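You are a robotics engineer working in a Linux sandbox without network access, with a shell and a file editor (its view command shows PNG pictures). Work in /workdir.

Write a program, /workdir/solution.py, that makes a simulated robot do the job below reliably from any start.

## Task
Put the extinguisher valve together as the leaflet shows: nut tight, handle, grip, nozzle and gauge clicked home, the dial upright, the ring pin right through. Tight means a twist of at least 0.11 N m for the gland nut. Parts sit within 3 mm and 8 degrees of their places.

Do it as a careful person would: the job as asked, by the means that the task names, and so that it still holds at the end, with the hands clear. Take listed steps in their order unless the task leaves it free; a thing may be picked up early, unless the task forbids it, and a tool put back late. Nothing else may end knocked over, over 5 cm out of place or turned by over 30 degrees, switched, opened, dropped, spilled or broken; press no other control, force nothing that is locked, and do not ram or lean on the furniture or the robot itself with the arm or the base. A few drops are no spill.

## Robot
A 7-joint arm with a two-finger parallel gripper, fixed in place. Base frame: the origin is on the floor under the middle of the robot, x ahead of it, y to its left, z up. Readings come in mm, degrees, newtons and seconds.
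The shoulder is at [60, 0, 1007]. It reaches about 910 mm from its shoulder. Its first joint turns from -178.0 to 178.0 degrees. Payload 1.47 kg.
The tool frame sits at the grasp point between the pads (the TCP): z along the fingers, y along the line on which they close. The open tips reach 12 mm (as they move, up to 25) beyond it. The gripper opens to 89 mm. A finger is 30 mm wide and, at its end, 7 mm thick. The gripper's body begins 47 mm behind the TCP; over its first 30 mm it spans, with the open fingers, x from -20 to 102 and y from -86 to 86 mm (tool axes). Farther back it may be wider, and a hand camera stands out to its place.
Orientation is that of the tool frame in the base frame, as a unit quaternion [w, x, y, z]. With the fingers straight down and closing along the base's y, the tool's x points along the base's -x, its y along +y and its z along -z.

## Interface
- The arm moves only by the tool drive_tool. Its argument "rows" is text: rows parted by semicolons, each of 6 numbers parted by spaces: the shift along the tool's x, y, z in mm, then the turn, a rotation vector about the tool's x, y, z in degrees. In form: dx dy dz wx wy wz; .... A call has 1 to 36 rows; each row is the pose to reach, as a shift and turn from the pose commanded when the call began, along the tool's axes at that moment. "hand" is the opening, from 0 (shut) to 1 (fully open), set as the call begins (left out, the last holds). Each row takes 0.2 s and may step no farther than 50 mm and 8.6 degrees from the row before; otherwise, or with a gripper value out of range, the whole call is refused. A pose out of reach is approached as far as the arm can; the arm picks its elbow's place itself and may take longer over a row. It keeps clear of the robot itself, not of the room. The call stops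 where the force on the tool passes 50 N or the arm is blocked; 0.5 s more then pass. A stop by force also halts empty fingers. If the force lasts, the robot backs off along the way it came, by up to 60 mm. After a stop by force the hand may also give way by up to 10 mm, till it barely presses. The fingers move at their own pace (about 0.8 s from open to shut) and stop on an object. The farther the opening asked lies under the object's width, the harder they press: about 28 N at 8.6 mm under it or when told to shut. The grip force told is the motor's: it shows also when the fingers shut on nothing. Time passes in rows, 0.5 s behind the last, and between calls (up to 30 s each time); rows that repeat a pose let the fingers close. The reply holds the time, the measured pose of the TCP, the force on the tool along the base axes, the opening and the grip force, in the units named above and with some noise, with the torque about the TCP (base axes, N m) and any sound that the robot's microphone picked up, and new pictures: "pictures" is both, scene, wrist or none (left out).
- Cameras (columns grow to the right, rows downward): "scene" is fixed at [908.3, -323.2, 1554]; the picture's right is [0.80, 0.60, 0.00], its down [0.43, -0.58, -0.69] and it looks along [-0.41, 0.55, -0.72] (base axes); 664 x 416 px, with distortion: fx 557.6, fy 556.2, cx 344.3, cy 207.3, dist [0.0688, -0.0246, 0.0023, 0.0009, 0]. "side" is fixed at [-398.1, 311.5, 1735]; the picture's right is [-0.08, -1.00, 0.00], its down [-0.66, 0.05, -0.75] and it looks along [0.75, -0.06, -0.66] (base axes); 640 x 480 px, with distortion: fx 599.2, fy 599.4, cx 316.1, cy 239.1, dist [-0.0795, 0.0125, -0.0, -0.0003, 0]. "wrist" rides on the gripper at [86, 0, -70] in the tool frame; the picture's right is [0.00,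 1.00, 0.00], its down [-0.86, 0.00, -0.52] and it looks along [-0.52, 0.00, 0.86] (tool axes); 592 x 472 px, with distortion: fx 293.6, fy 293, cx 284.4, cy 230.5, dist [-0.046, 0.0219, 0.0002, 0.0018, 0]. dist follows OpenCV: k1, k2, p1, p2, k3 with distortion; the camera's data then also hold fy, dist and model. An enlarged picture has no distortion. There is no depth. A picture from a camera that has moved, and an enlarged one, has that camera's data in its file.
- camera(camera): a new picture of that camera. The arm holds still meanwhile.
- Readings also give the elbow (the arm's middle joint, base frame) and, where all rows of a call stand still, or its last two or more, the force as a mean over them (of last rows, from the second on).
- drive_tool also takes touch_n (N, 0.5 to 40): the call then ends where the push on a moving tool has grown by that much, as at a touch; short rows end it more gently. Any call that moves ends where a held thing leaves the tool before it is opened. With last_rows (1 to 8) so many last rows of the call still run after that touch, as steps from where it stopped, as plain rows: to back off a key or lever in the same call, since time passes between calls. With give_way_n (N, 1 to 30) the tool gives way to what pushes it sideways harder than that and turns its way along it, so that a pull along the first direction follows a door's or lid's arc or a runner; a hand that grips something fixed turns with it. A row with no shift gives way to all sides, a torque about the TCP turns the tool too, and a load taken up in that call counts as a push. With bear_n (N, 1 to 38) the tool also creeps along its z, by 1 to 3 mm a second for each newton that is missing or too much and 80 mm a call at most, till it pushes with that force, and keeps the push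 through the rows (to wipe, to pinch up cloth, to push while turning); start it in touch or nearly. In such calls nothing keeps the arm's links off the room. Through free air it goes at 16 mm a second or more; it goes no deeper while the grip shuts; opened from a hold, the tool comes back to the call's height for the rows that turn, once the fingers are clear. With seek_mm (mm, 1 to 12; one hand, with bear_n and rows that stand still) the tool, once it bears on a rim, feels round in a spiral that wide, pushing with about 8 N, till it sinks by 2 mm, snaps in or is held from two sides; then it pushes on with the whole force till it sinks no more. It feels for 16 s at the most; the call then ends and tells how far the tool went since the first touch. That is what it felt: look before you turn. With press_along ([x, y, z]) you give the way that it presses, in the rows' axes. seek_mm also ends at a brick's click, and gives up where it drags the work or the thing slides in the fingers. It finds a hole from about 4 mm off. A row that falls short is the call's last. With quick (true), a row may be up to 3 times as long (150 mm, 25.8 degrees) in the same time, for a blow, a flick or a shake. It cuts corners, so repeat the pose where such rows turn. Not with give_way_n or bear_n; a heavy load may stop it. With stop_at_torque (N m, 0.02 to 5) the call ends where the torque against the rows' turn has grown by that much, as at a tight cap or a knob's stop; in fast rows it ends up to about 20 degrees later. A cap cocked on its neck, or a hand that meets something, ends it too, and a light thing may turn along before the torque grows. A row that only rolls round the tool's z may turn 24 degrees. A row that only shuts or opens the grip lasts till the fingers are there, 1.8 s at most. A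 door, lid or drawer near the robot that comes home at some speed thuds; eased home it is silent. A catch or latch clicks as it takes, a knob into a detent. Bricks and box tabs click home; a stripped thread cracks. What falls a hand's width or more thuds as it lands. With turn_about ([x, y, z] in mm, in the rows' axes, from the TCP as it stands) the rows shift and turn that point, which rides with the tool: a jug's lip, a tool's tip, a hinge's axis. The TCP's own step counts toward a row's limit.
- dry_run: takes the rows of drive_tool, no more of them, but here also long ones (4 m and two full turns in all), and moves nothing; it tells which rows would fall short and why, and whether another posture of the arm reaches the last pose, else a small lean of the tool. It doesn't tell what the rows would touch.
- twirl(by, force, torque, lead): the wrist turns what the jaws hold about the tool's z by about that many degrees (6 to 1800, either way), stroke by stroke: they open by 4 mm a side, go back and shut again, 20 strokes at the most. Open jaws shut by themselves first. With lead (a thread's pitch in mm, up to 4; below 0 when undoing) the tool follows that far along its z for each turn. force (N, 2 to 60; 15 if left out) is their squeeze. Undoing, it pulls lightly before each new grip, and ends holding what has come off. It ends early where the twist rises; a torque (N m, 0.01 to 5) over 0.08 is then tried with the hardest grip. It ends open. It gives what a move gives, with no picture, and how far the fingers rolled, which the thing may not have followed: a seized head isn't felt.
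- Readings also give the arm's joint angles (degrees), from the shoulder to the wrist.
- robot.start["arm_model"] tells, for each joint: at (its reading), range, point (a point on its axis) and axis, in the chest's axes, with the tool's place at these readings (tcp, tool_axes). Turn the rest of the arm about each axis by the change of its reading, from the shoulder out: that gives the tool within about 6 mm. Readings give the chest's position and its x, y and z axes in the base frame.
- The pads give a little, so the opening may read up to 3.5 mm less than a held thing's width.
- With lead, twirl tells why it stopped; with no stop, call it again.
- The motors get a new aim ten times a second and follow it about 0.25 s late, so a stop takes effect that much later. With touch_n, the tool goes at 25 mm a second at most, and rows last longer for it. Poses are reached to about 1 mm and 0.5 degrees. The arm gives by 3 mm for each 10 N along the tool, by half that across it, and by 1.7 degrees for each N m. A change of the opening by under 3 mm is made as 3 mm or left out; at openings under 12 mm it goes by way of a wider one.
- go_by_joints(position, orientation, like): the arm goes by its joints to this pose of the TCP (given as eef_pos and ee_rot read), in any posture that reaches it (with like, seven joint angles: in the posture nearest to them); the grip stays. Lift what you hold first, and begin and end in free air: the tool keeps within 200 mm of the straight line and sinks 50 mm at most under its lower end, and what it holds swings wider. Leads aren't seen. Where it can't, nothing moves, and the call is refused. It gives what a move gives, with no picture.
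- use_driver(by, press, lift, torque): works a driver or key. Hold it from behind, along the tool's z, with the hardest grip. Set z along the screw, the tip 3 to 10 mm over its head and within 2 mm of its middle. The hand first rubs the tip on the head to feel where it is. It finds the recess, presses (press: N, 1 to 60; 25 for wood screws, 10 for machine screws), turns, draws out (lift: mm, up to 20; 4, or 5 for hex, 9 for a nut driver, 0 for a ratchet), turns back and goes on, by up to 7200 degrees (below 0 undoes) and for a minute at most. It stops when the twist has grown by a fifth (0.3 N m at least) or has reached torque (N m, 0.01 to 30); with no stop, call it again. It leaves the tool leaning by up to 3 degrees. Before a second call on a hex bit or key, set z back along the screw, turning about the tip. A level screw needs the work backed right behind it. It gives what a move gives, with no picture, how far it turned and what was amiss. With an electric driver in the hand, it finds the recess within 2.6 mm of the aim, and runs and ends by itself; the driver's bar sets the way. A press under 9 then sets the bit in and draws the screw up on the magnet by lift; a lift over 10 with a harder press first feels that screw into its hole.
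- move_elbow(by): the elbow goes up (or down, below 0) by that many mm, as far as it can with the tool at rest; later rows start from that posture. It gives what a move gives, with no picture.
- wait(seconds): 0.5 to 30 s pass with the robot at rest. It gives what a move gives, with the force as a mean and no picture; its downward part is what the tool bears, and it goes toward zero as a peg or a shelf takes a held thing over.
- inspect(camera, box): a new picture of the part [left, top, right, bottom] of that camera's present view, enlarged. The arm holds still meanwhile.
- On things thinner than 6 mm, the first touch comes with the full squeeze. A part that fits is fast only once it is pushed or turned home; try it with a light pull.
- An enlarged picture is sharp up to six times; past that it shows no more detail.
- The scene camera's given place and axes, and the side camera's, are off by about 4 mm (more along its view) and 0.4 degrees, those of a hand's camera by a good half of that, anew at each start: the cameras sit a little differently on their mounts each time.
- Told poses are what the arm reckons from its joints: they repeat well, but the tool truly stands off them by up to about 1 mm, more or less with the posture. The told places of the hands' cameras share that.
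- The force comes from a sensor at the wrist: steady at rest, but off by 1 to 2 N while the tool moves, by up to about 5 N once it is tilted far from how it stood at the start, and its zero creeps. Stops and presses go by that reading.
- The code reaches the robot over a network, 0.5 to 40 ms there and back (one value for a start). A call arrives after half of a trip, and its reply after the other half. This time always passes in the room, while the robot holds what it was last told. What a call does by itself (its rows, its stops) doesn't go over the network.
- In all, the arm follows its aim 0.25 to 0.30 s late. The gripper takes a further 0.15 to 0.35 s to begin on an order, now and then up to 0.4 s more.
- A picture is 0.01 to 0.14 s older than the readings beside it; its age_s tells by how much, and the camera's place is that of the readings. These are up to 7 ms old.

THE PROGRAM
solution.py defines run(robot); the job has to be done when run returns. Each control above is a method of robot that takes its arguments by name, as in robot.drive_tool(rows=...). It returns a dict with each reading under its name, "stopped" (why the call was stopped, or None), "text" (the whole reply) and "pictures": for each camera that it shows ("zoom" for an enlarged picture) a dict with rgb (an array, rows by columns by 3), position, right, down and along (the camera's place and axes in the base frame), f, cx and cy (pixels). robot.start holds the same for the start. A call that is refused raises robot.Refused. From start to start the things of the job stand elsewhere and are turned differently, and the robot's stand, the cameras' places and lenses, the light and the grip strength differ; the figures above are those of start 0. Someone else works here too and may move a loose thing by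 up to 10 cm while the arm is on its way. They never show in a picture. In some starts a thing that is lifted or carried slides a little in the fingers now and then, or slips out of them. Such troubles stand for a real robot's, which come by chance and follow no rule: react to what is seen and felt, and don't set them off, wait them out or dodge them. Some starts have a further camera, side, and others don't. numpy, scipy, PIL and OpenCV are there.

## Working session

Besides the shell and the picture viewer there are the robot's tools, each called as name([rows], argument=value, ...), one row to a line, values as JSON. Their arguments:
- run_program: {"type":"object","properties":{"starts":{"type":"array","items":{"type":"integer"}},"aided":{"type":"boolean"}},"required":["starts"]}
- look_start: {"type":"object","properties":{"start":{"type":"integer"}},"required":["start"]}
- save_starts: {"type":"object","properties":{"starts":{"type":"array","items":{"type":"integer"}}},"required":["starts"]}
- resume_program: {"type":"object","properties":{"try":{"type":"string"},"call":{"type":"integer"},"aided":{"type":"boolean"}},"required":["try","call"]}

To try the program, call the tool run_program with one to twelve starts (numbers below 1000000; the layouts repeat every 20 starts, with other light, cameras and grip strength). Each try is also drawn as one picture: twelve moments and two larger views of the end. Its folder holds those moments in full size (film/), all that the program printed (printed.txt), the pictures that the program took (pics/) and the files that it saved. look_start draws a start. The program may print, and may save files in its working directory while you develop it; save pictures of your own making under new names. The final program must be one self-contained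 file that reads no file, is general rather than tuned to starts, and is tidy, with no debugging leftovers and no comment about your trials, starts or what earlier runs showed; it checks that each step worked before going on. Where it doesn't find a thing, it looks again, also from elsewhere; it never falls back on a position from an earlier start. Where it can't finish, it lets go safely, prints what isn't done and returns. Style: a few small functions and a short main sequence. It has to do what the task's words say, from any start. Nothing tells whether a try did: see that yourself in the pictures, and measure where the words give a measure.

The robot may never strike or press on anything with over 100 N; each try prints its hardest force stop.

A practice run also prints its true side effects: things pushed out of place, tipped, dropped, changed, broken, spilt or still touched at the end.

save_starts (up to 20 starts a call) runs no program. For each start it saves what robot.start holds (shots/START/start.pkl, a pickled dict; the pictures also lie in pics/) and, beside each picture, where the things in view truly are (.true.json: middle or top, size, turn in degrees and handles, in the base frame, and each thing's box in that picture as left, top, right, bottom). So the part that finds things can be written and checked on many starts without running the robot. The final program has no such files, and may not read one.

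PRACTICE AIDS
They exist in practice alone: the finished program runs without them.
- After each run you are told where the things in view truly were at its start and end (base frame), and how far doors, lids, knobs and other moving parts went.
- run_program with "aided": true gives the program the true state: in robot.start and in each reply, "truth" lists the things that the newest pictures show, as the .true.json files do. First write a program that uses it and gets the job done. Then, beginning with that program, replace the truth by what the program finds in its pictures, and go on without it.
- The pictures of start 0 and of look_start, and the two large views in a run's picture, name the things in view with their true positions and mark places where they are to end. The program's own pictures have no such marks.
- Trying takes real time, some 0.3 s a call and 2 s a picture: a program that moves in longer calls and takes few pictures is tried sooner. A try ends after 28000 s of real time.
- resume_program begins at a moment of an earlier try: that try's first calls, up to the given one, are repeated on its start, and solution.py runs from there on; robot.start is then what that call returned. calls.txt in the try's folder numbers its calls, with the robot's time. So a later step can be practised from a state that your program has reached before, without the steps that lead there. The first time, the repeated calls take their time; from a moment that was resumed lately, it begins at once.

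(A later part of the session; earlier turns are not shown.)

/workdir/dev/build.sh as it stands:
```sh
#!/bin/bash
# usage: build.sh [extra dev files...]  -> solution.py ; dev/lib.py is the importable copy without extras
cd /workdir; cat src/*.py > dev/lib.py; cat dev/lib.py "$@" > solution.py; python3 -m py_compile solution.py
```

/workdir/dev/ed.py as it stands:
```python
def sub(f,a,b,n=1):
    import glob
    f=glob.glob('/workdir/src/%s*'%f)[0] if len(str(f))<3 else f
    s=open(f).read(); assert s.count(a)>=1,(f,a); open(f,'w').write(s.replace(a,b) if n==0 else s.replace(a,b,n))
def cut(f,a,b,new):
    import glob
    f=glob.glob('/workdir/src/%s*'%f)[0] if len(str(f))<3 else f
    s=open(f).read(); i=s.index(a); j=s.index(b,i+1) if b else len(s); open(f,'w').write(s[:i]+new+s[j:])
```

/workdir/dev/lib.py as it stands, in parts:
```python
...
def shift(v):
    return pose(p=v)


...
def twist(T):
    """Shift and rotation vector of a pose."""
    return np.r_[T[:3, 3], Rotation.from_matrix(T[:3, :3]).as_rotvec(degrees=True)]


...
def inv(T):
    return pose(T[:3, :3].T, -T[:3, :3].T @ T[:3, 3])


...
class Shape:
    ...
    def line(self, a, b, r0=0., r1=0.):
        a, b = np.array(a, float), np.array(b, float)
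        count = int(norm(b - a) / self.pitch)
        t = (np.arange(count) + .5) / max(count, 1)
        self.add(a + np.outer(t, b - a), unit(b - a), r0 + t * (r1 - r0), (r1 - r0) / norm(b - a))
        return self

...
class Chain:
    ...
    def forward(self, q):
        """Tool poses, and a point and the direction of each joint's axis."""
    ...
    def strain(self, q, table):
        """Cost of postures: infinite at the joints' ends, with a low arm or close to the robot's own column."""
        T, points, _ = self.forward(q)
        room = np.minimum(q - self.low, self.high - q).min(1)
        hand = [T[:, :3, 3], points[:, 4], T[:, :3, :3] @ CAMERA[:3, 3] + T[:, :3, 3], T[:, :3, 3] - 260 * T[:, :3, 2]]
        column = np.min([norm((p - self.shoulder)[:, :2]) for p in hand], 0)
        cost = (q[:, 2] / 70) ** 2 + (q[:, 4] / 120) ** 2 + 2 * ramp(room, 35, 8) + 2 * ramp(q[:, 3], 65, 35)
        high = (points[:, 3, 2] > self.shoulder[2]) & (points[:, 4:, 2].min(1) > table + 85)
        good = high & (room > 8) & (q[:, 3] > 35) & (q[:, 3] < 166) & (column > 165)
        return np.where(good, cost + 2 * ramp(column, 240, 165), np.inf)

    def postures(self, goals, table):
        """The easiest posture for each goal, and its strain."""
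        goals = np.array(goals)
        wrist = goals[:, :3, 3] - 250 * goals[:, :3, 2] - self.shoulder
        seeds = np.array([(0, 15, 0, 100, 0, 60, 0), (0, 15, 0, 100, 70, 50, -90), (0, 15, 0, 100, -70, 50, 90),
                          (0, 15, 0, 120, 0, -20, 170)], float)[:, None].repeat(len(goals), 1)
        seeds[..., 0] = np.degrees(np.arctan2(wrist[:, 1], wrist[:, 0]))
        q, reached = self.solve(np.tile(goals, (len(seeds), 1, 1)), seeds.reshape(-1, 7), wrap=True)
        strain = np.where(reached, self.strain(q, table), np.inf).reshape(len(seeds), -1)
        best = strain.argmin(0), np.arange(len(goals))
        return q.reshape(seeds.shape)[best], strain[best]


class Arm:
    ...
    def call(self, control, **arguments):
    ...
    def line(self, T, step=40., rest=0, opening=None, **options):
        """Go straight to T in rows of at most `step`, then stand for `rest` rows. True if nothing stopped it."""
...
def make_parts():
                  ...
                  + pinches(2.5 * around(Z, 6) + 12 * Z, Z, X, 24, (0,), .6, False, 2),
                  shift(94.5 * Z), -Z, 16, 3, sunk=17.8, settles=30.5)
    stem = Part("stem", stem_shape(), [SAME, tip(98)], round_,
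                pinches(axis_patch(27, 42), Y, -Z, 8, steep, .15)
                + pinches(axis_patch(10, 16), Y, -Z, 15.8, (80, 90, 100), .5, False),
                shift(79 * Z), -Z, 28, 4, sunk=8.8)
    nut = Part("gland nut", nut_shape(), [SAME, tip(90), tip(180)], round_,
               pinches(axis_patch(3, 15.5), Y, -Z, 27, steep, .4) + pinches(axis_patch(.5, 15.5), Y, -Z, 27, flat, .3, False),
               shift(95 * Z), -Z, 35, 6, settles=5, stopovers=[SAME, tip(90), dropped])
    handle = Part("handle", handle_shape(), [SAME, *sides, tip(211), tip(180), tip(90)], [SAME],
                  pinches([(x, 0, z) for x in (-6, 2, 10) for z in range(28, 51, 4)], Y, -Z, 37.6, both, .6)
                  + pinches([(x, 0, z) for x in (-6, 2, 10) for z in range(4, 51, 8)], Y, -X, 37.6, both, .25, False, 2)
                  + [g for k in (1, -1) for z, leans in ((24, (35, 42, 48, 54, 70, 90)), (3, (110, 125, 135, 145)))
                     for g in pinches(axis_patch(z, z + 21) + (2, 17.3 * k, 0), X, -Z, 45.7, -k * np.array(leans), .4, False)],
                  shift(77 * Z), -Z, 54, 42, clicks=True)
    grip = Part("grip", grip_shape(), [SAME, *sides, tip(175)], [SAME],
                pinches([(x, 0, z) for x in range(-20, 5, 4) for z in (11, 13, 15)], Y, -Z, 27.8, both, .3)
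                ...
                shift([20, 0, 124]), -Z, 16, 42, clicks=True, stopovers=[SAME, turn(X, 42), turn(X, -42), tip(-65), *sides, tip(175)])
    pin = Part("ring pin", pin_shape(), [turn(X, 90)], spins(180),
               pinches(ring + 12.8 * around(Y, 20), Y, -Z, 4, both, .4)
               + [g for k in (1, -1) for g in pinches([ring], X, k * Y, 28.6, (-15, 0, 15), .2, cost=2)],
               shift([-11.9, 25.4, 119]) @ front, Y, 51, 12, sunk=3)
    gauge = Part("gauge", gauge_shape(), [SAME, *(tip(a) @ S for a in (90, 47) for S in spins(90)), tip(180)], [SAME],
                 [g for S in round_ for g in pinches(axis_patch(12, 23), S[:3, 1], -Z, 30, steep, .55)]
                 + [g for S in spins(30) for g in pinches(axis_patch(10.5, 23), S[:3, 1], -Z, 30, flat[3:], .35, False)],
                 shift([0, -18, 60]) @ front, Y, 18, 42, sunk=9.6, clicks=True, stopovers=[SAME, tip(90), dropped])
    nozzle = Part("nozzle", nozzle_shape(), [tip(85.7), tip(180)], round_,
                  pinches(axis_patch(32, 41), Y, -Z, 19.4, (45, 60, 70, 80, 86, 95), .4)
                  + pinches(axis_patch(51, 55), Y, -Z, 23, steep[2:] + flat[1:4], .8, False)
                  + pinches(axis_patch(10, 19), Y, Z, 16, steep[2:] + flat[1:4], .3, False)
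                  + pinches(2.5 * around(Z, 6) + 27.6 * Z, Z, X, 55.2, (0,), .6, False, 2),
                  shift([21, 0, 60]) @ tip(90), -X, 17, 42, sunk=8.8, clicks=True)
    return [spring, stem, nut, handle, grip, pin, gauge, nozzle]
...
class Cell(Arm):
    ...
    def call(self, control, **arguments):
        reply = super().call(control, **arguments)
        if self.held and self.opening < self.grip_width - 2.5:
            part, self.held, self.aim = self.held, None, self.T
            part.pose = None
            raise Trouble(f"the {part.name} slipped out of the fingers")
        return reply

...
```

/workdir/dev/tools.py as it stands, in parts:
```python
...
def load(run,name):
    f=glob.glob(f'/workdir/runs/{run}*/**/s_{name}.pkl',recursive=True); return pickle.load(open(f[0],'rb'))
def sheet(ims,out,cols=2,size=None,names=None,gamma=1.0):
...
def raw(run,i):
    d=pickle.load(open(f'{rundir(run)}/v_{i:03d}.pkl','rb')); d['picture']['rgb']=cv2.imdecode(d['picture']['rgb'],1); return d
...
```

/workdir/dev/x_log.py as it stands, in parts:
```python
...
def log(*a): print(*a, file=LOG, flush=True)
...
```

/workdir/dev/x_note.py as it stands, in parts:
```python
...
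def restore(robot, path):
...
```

View /workdir/v/a.png

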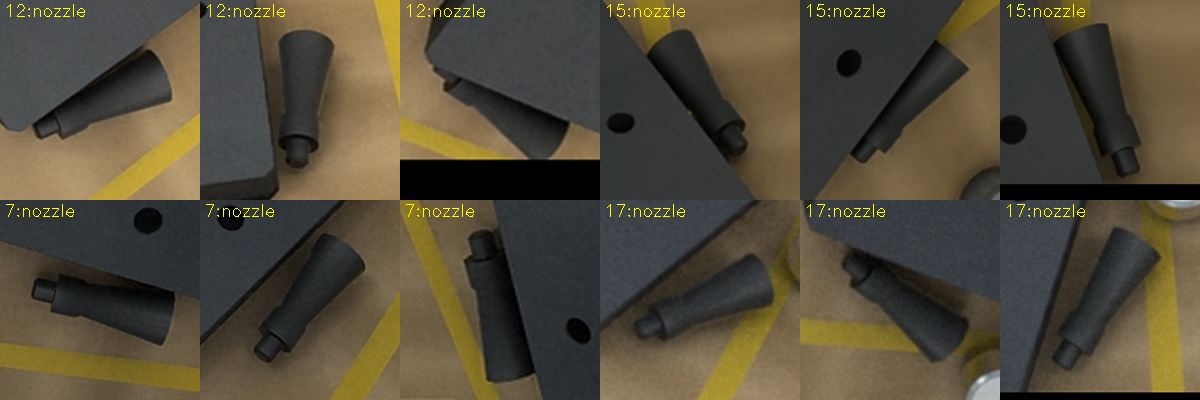

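```bash
cd /workdir && echo $PYTHONPATH; cat > dev/py <<'E'
#!/bin/bash
export OMP_NUM_THREADS=1 OPENBLAS_NUM_THREADS=1 PYTHONPATH=/workdir/dev:$PYTHONPATH
exec python3 "$@"
E
chmod +x dev/py; dev/py - <<'E'
from tools import *
r=(20,2)
ids=[80,81,82,83,101,104,108,110,113]
sheet([raw(r,i)['picture'] for i in ids],'v/a.png',3,(520,415),ids,.8)
E
```

```text
(no output)
```

View /workdir/v/a.png

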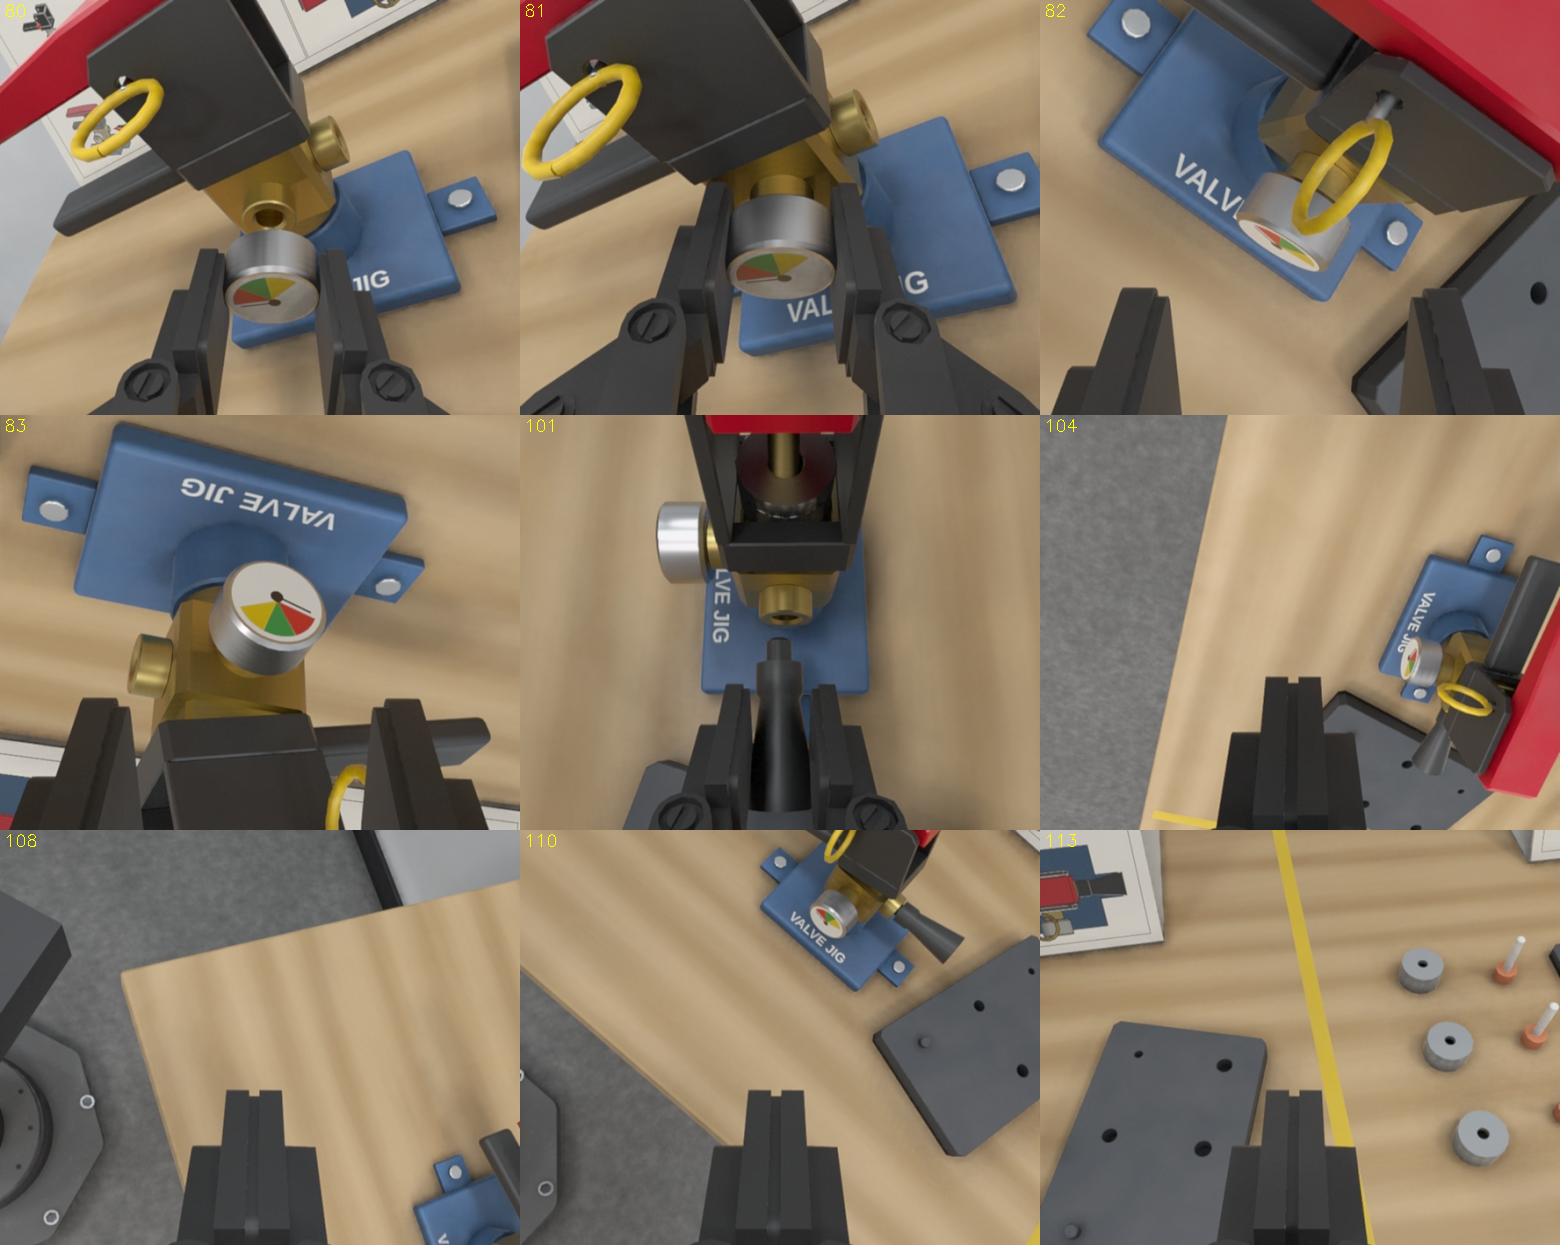

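```bash
cd /workdir && grep -h REFUSED runs/*/log.txt | cut -c1-330 | head -20; grep -c 'go_by' runs/020_start*/log.txt; sed -n '205,212p;345,348p' runs/020_start2/calls.txt | cut -c1-260; dev/py - <<'E'
from tools import *
for r,ids in (((20,2),(73,80,101)),((20,5),(75,81))):
    for i in ids: print(r,i,raw(r,i)['q'])
import glob
qs=np.array([pickle.load(open(f,'rb'))['q'] for f in glob.glob('runs/020_*/v_*.pkl')])
print(qs.min(0),qs.max(0)); print(qs[qs[:,5]<15])
s=pickle.load(open('shots/5/start.pkl','rb')); print(s['arm_model']['range'])
E
```

```text
    16 REFUSED go_by_joints was refused: it found no way there; nothing moved from q [  84.6   -0.3    2.5  133.2  -14.8   33.5 -138.2] {'position': array([-104.33,  314.12, 1019.93]), 'orientation': array([ 0.01, -0.58,  0.81,  0.  ]), 'like': array([ 118.39,  -24.59,   -0.37,  132.17,   -0.71,   71.79, -132.78])}
    16 REFUSED go_by_joints was refused: it found no way there; nothing moved from q [  86.    -1.     1.8  133.9  -14.9   33.3 -138.2] {'position': array([-105.08,  311.08, 1019.95]), 'orientation': array([ 0.01, -0.58,  0.81,  0.  ]), 'like': array([ 118.75,  -24.84,   -0.36,  132.25,   -0.76,   72.25, -132.49])}
    16 REFUSED go_by_joints was refused: it found no way there; nothing moved from q [  86.8   -0.6    1.   133.2  -15.3   33.8 -137.8] {'position': array([-105.83,  311.25, 1019.83]), 'orientation': array([ 0.  , -0.58,  0.81,  0.  ]), 'like': array([ 118.81,  -24.66,   -0.37,  132.11,   -0.7 ,   72.29, -132.43])}
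    347 REFUSED go_by_joints was refused: it found no way there; nothing moved from q [ 13.5  28.8  -2.5  89.7 -58.1  32.9 -26.5] {'position': array([652.1 , 135.49, 955.39]), 'orientation': array([0.06, 0.8 , 0.44, 0.42]), 'like': array([  3.45,  14.25,  -3.93, 120.78, -78.99, -16.39,  28.48])}
    405 REFUSED go_by_joints was refused: it found no way there; nothing moved from q [  2.7  13.7  -2.6 100.   11.2  44.7  46.6] {'position': array([514.94, 408.89, 887.3 ]), 'orientation': array([ 0.03, -0.21,  0.95, -0.22]), 'like': array([  41.57,   44.31,   14.35,   67.72,  -31.53,   85.39, -144.63])}
    431 REFUSED go_by_joints was refused: it found no way there; nothing moved from q [ 76.   13.7 -11.6 100.7 -20.4  75.8 111.5] {'position': array([  79.92,  400.4 , 1034.27]), 'orientation': array([ 0.07,  0.84, -0.11,  0.52]), 'like': array([118.63,   9.5 ,  -4.12, 108.96, -45.74, 106.23, 134.53])}
    432 REFUSED go_by_joints was refused: it found no way there; nothing moved from q [ 76.   13.7 -11.6 100.7 -20.4  75.8 111.5] {'position': array([ 81.08, 372.96, 984.2 ]), 'orientation': array([0.06, 0.83, 0.28, 0.48]), 'like': array([115.36, -10.4 ,   2.27, 138.16, -54.84,  82.14, 103.84])}
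    515 REFUSED go_by_joints was refused: it found no way there; nothing moved from q [ 77.1  13.7 -12.8 100.9 -19.9  75.6 111.3] {'position': array([  79.92,  400.4 , 1034.27]), 'orientation': array([ 0.07,  0.84, -0.11,  0.52]), 'like': array([118.63,   9.5 ,  -4.12, 108.96, -45.74, 106.23, 134.53])}
    516 REFUSED go_by_joints was refused: it found no way there; nothing moved from q [ 77.1  13.7 -12.8 100.9 -19.9  75.6 111.3] {'position': array([ 81.08, 372.96, 984.2 ]), 'orientation': array([0.06, 0.83, 0.28, 0.48]), 'like': array([115.36, -10.4 ,   2.27, 138.16, -54.84,  82.14, 103.84])}
    634 REFUSED go_by_joints was refused: it found no way there; nothing moved from q [ 76.9  13.9 -12.6 100.6 -20.   75.9 111.3] {'position': array([  79.92,  400.4 , 1034.27]), 'orientation': array([ 0.07,  0.84, -0.11,  0.52]), 'like': array([118.63,   9.5 ,  -4.12, 108.96, -45.74, 106.23, 134.53])}
    635 REFUSED go_by_joints was refused: it found no way there; nothing moved from q [ 76.9  13.9 -12.6 100.6 -20.   75.9 111.3] {'position': array([ 81.08, 372.96, 984.2 ]), 'orientation': array([0.06, 0.83, 0.28, 0.48]), 'like': array([115.36, -10.4 ,   2.27, 138.16, -54.84,  82.14, 103.84])}
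    738 REFUSED go_by_joints was refused: it found no way there; nothing moved from q [ 34.6  23.6 -19.4 103.3   8.6  28.6  86.2] {'position': array([480.3 , 403.93, 932.3 ]), 'orientation': array([ 0.03, -0.23,  0.95, -0.22]), 'like': array([  42.4 ,   35.57,   15.17,   74.76,  -29.97,   87.06, -144.82])}
    739 REFUSED go_by_joints was refused: it found no way there; nothing moved from q [ 34.6  23.6 -19.4 103.3   8.6  28.6  86.2] {'position': array([458.46, 408.11, 934.64]), 'orientation': array([ 0.14, -0.2 ,  0.93, -0.27]), 'like': array([  60.61,   29.03,   -2.7 ,   86.95,  -32.67,   78.69, -135.09])}
    749 REFUSED go_by_joints was refused: it found no way there; nothing moved from q [ 74.9  24.   -7.8  90.3  -8.2  97.1 144.1] {'position': array([ 79.92, 400.4 , 979.17]), 'orientation': array([ 0.07,  0.84, -0.11,  0.52]), 'like': array([118.03,  13.24,  -4.2 , 112.83, -44.67, 100.39, 139.59])}
    750 REFUSED go_by_joints was refused: it found no way there; nothing moved from q [ 74.9  24.   -7.8  90.3  -8.2  97.1 144.1] {'position': array([ 81.08, 372.96, 984.2 ]), 'orientation': array([0.06, 0.83, 0.28, 0.48]), 'like': array([115.36, -10.4 ,   2.27, 138.16, -54.84,  82.14, 103.84])}
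runs/020_start2/log.txt:351
runs/020_start5/log.txt:362
205 379.4 s drive_tool
206 383.3 s drive_tool
207 401.1 s drive_tool
208 403.6 s drive_tool
209 403.6 s inspect
210 405.2 s drive_tool
211 406.6 s drive_tool
212 407.5 s drive_tool
345 630.2 s inspect
346 633.4 s drive_tool
347 634.4 s drive_tool
348 637.3 s go_by_joints
(20, 2) 73 [-22.7  20.5  -4.1 147.4  94.   90.5 102. ]
(20, 2) 80 [ -20.    21.7    4.5  147.5  109.2   71.8 -139.5]
(20, 2) 101 [ -17.2   55.    23.1   65.4   12.4   94.5 -135.4]
(20, 5) 75 [ -7.1  17.4   1.3 153.8  99.   88.4 -81.5]
(20, 5) 81 [ 24.7  51.6  -1.3  70.  -40.7  67.4 -66.8]
[ -33.   -45.2  -40.7   45.3 -131.3  -34.5 -143.7] [101.8  61.7  26.4 159.9 113.3 100.3 166.3]
[[  78.3   19.3  -16.2  122.     6.9   13.4   87. ]
 [  48.3   13.2   17.9  131.1   -4.1   10.6  -88.4]
 [  65.6    4.9   -2.1  141.1  -10.6    8.1   99.5]
 [  67.6    0.    -3.   147.   -13.3    7.3  101.5]
 [  48.3   -8.    -2.   148.1   -4.6   14.    91.5]
 [  60.5   18.9   -8.2  144.8  -27.2  -33.3   69.6]
 [  67.7    4.6    2.1  141.6   10.3    8.2  -99. ]
 [  56.6    5.3    7.   140.4  -12.4    8.7  100.3]
 [  75.5    5.2   -4.6  141.    16.2    8.1 -104.2]
 [  48.8   19.2   16.2  122.4   -7.5   13.5  -85.8]
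 [ -25.    19.2   12.5  123.    -4.4   12.9  -88.7]
 [  39.8   12.7   12.6  131.4    0.    10.4  -91.3]
 [  32.4    0.8   15.1  146.2  -13.4    7.   101.7]
 [  36.    12.9   16.   131.3   -3.5   10.7  -88.6]
 [  47.3   19.3   -9.3  145.3  -27.4  -34.5   69.9]
 [  35.6   -6.     1.9  146.4    4.7   13.8  -91.6]
 [  63.4   13.2  -14.3  130.5    1.5   10.8   90.7]
 [  48.8   19.2  -10.9  145.2  -27.7  -34.4   70.9]
 [  22.8   -5.8    5.6  146.1   -2.3   13.5   90.2]
 [  27.1    9.1   -2.8  134.6   11.1   10.6 -100.1]
 [   1.    19.7  -15.4  122.4    7.7   12.9   86.6]
 [  40.4   12.8   12.1  131.2    0.    10.6  -91.6]
 [  11.4   31.3  -19.1  125.8   -5.2  -15.8   18.5]
 [  51.1    0.4    3.7  146.7   11.9    7.3 -100. ]]
[[-175.0, 175.0], [-116.0, 118.0], [-175.0, 175.0], [-3.0, 181.0], [-175.0, 175.0], [-95.0, 178.0], [-175.0, 175.0]]
```

```bash
cd /workdir && sed -n '344,349p' runs/020_start5/calls.txt; cat > dev/e12.py <<'E'
def run(robot):
    cell = restore(robot, "/workdir/runs/020_start5/c_326.pkl"); cell.aim = cell.T
    q1 = cell.q; q2 = np.array([3.45, 14.25, -3.93, 120.78, -78.99, -16.39, 28.48]); T1 = cell.T
    def go(name, q, like=True):
        T = cell.chain.forward(q[None])[0][0]
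        o = np.roll(Rotation.from_matrix(T[:3, :3]).as_quat(), 1)
        try:
            cell.call("go_by_joints", position=T[:3, 3].tolist(), orientation=o.tolist(), **({"like": q.tolist()} if like else {})); cell.aim = cell.T
            log(name, "ok", q, "->", cell.q); return True
        except Trouble: log(name, "refused", q)
    for name, q, like in (("same", q2, 1), ("nolike", q2, 0), ("half", (q1 + q2) / 2, 1), ("0.8", q1 + .8 * (q2 - q1), 1), ("1.2", q1 + 1.2 * (q2 - q1), 1), ("1.5", q1 + 1.5 * (q2 - q1), 1), ("end", 2 * q2 - q1, 1)):
        if go(name, q, like): go("back", q1)
    for T in cell.chain.forward(np.linspace(q1, 2 * q2 - q1, 9))[0][1:]:
        w = twist(inv(cell.aim) @ T)
        log("dry", cell.call("dry_run", rows=" ".join("%.2f" % v for v in w))["text"][:300].replace("\n", " | "))
        cell.line(T, 30); log("line", cell.q, twist(inv(T) @ cell.T))
E
bash dev/build.sh dev/x_log.py dev/x_note.py dev/e12.py
```

```text
344 600.4 s drive_tool
345 602.3 s drive_tool
346 604.1 s go_by_joints
347 606.3 s go_by_joints
348 607.2 s drive_tool
349 607.2 s inspect
```

resume_program(try="020_start5", call=346, aided=true)

```text
start 5: the program ran to its end; ended at 624 s after 27 calls; force stops 0; side effects: valve gauge is still touched; picture: runs/021_start5/film.png
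truly, at the start (base frame, mm): valve spring middle [503.0, 62.0, 762.0], turned -178.0 degrees; valve stem middle [346.0, 274.0, 772.0], turned 18.0 degrees; ring pin middle [608.0, 216.0, 791.0], turned -43.0 degrees; gland nut middle [440.0, 176.0, 758.0], turned -122.0 degrees; carrying handle middle [390.0, 413.0, 769.0], turned -70.0 degrees; squeeze grip middle [270.0, 338.0, 758.0], turned -94.0 degrees; pressure gauge middle [725.0, 114.0, 762.0], turned 67.0 degrees; nozzle middle [673.0, 57.0, 759.0], turned -98.0 degrees; leaflet middle [717.0, 399.0, 883.0], turned -52.0 degrees
truly, at the end (base frame, mm): valve spring middle [475.0, 284.0, 826.0], turned -60.0 degrees; valve stem middle [475.0, 284.0, 851.0], turned 3.0 degrees; ring pin middle [459.0, 285.0, 870.0], turned -45.0 degrees; gland nut middle [475.0, 284.0, 848.0], turned 125.0 degrees; carrying handle middle [452.0, 307.0, 855.0], turned -45.0 degrees; squeeze grip middle [454.0, 306.0, 882.0], turned -45.0 degrees; pressure gauge middle [379.0, 211.0, 983.0], turned -45.0 degrees; nozzle middle [673.0, 57.0, 759.0], turned -98.0 degrees; valve parts holder middle [588.0, 149.0, 763.0], turned -43.0 degrees; leaflet middle [717.0, 399.0, 883.0], turned -52.0 degrees
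```

```bash
cd /workdir; grep -v '^    [0-9]' runs/021_*/log.txt | cut -c1-330
```

```text
same refused [  3.45  14.25  -3.93 120.78 -78.99 -16.39  28.48]
nolike ok [  3.45  14.25  -3.93 120.78 -78.99 -16.39  28.48] -> [-25.9  13.2  34.7 132.2 -20.1 -12.4 -31.2]
back ok [ 13.5  28.8  -2.5  89.7 -58.1  32.9 -26.5] -> [ 13.5  28.8  -2.5  89.6 -58.   32.9 -26.8]
half ok [  8.47  21.52  -3.21 105.24 -68.55   8.25   0.99] -> [  9.3  21.5  -4.3 105.4 -68.7   7.7   1.5]
back ok [ 13.5  28.8  -2.5  89.7 -58.1  32.9 -26.5] -> [ 13.4  28.7  -2.4  89.8 -58.4  33.  -26. ]
0.8 ok [  5.46  17.16  -3.64 114.56 -74.81  -6.53  17.48] -> [  6.6  17.1  -4.8 114.9 -73.2  -6.6  16.3]
back ok [ 13.5  28.8  -2.5  89.7 -58.1  32.9 -26.5] -> [ 13.3  28.8  -2.3  89.7 -58.3  32.9 -26.4]
1.2 refused [  1.44  11.34  -4.22 127.   -83.17 -26.25  39.48]
1.5 refused [ -1.58   6.97  -4.65 136.32 -89.43 -41.04  55.97]
end refused [ -6.6   -0.3   -5.36 151.86 -99.88 -65.68  83.46]
dry every row is in reach
line [ 12.1  25.1  -4.2  97.6 -61.9  20.1 -13.7] [ 0.29  0.41 -0.34  0.23  0.2   0.13]
dry every row is in reach
line [ 12.1  21.6  -7.3 105.5 -66.9   7.    0.3] [ 1.1  -0.57 -0.13 -0.11  0.22 -0.18]
dry every row is in reach
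line [ 11.4  17.7  -9.1 114.4 -66.5  -5.4   8.9] [ 1.04  0.13 -0.47  0.09 -0.05  0.19]
dry every row is in reach
line [-11.   13.7  12.5 124.3 -67.  -13.5  14.3] [ 0.45 -0.42 -0.17  0.14  0.01 -0.17]
dry every row is in reach
line [-42.1  13.7  41.5 128.8 -88.  -20.1  40.8] [ 0.38 -0.09  0.09  0.04 -0.09  0.07]
dry every row is in reach
line [-45.7   9.   40.8 136.6 -92.  -35.5  55.5] [ 0.07 -0.22 -0.74  0.05  0.25  0.04]
dry every row is in reach
line [-47.7   4.   39.  144.2 -95.9 -50.7  69.9] [-0.16  0.15 -0.25 -0.22  0.1  -0.02]
dry every row is in reach
line [-48.7  -0.5  36.5 151.9 -99.9 -66.   83.4] [-0.04  0.26 -0.79  0.04  0.04 -0.04]
```

```bash
cd /workdir
grep -n 'twirl' runs/020_start*/log.txt | cut -c1-300
dev/py - <<'E'
from ed import *
sub(4,"""        seeds = np.array([(0, 15, 0, 100, 0, 60, 0), (0, 15, 0, 100, 70, 50, -90), (0, 15, 0, 100, -70, 50, 90),
                          (0, 15, 0, 120, 0, -20, 170)], float)[:, None].repeat(len(goals), 1)
""","""        seeds = np.array([(0, 15, 0, 100, 0, 60, 0), (0, 15, 0, 100, 70, 50, -90), (0, 15, 0, 100, -70, 50, 90)], float)
        seeds = seeds[:, None].repeat(len(goals), 1)
""")
sub(4,"(q[:, 3] < 166) & (column > 165)","(q[:, 3] < 166) & (q[:, 5] > 3) & (column > 165)")
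sub(4,"infinite at the joints' ends, with a low arm or close to the robot's own column.","infinite at the joints' ends, with a flipped wrist, a low arm or close to the robot's column.")
sub(5,"shift(95 * Z), -Z, 35, 6, settles=5","shift(94.2 * Z), -Z, 36, 4, settles=5")
sub(5,"shift([0, -18, 60]) @ front, Y, 18, 42","shift([0, -19.2, 60]) @ front, Y, 17, 42")
E
bash dev/build.sh; (dev/py dev/t11.py 0 1 2 3 4 5 6 7 8 9 > v/a.txt 2>&1 &  dev/py dev/t11.py 10 11 12 13 14 15 16 17 18 19 > v/b.txt 2>&1; wait); cat v/a.txt v/b.txt
```

```text
runs/020_start2/log.txt:171:    147 [twirl] t=255.4 r=178 [ -0.1    1.4  120.06] w 40.9 F [-0.5   0.18 -0.05]   [('fingers rolled', 720.0), ('strokes', 6)]
runs/020_start2/log.txt:172:    148 [twirl] t=294.3 r=209 [ -0.59   1.05 118.66] w 40.9 F [-0.23 -0.18 -0.09]  the twist at the wrist rose to the torque asked for [('fingers rolled', 370.0), ('strokes', 5)]
runs/020_start5/log.txt:170:    146 [twirl] t=251.9 r=163 [ -0.19  -0.04 120.48] w 41.6 F [ 0.4  -0.13 -0.27]   [('fingers rolled', 720.0), ('strokes', 6)]
runs/020_start5/log.txt:171:    147 [twirl] t=288.5 r=187 [  0.02  -0.25 119.88] w 42.0 F [ 0.16 -0.52 -0.27]  the twist at the wrist rose to the torque asked for [('fingers rolled', 359.0), ('strokes', 5)]
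 0|spr 0.6(0,0)|ste 2.1(38,38)|nut 2.2(0,0)|han - S4.9(42,48)|gri 2.4(5,0)|pin 2.9(16,89)|gau 1.9(29,75)|noz 2.0(44,52) 4s
 1|spr 0.4(0,0)|ste 1.2(15,15)|nut 2.2(0,0)|han - S5.6(43,48)|gri 2.4(0,0)|pin 2.7(16,90)|gau 2.0(38,80)|noz 1.9(45,52) 4s
 2|spr 0.4(0,0)|ste 0.6(0,0)|nut 2.2(0,0)|han - S4.3(54,35)|gri 3.6(0,0)|pin 2.6(17,89)|gau 2.3(15,77)|noz 2.9(15,20) 4s
 3|spr - S17.3(10,10)|ste 0.6(0,0)|nut 3.2(14,15)|han - S10.9(20,20)|gri 5.0(1,0)|pin 3.5(29,89)|gau 2.9(30,69)|noz 2.9(15,19) 12s
 4|spr 0.5(0,0)|ste 0.6(2,0)|nut 2.1(5,0)|han - S4.6(47,42)|gri 2.4(0,0)|pin 2.8(14,89)|gau 3.2(44,79)|noz 2.7(40,46) 4s
 5|spr 0.4(0,0)|ste 0.6(0,0)|nut 2.2(0,0)|han - S5.6(42,48)|gri 2.4(0,0)|pin 3.3(29,89)|gau 2.2(29,75)|noz 2.9(40,46) 4s
 6|spr 1.1(15,15)|ste 0.6(0,0)|nut 2.2(0,0)|han - S5.6(35,54)|gri 3.7(6,0)|pin 3.7(37,89)|gau 3.9(45,79)|noz 2.9(15,20) 4s
 7|spr 0.4(0,0)|ste 0.6(0,0)|nut 2.5(1,0)|han - S4.9(41,48)|gri 3.1(0,0)|pin 3.7(35,89)|gau 2.2(37,80)|noz - S8.7(4,4) 11s
 8|spr 0.4(0,0)|ste 0.6(0,0)|nut 2.2(0,0)|han - S5.1(48,42)|gri 4.2(0,0)|pin 2.5(12,89)|gau 5.9(45,79)|noz 4.9(15,24) 4s
 9|spr 0.4(0,0)|ste 0.6(0,0)|nut 2.2(0,0)|han - S11.4(0,0)|gri 2.4(0,0)|pin 2.8(16,89)|gau 3.3(44,79)|noz 3.7(15,19) 5s
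10|spr 0.4(0,0)|ste 0.6(0,0)|nut 2.7(15,15)|han - S8.0(19,69)|gri 3.5(0,0)|pin 3.7(36,90)|gau 2.2(38,80)|noz 2.5(40,52) 4s
11|spr 0.4(0,0)|ste 0.6(0,0)|nut 2.9(15,15)|han - S4.3(55,35)|gri 3.4(5,0)|pin 4.0(50,89)|gau 3.7(38,80)|noz 3.1(41,60) 4s
12|spr - S14.4(0,0)|ste 0.6(0,0)|nut 2.2(0,0)|han - S5.4(35,54)|gri 2.9(5,0)|pin 3.2(32,89)|gau 2.3(37,57)|noz - S12.3(3,4) 17s
13|spr 0.4(3,0)|ste 0.6(0,0)|nut 2.2(0,0)|han - S6.2(42,48)|gri 2.4(1,0)|pin 2.8(14,90)|gau - S18.8(15,15)|noz - S13.1(15,4) 19s
14|spr 0.4(0,0)|ste 0.6(0,0)|nut 2.2(1,0)|han - S7.5(21,69)|gri 2.4(0,0)|pin 3.3(28,89)|gau 4.9(15,79)|noz 2.9(15,20) 4s
15|spr 0.4(0,0)|ste 0.7(0,0)|nut 2.2(0,0)|han - S6.1(19,69)|gri 2.4(4,0)|pin 3.3(13,89)|gau 3.5(51,46)|noz - S9.3(4,4) 11s
16|spr 0.4(0,0)|ste 0.6(0,0)|nut 2.2(0,0)|han - S11.3(0,0)|gri 2.4(0,0)|pin 3.4(31,89)|gau 2.1(28,75)|noz 2.6(41,44) 5s
17|spr 0.4(0,0)|ste 0.8(0,0)|nut 2.6(0,0)|han - S6.5(36,54)|gri 3.1(0,0)|pin 3.1(28,89)|gau 3.5(29,75)|noz - S11.8(4,4) 11s
18|spr 1.0(14,15)|ste 0.6(0,0)|nut 2.7(14,15)|han - S6.8(19,69)|gri 6.9(14,15)|pin 2.6(13,89)|gau 3.7(14,75)|noz 1.7(44,46) 4s
19|spr 0.4(4,0)|ste 0.6(0,0)|nut 2.2(0,0)|han - S6.5(19,69)|gri 2.4(3,0)|pin 2.9(13,89)|gau 1.9(29,75)|noz 2.2(44,44) 4s
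```

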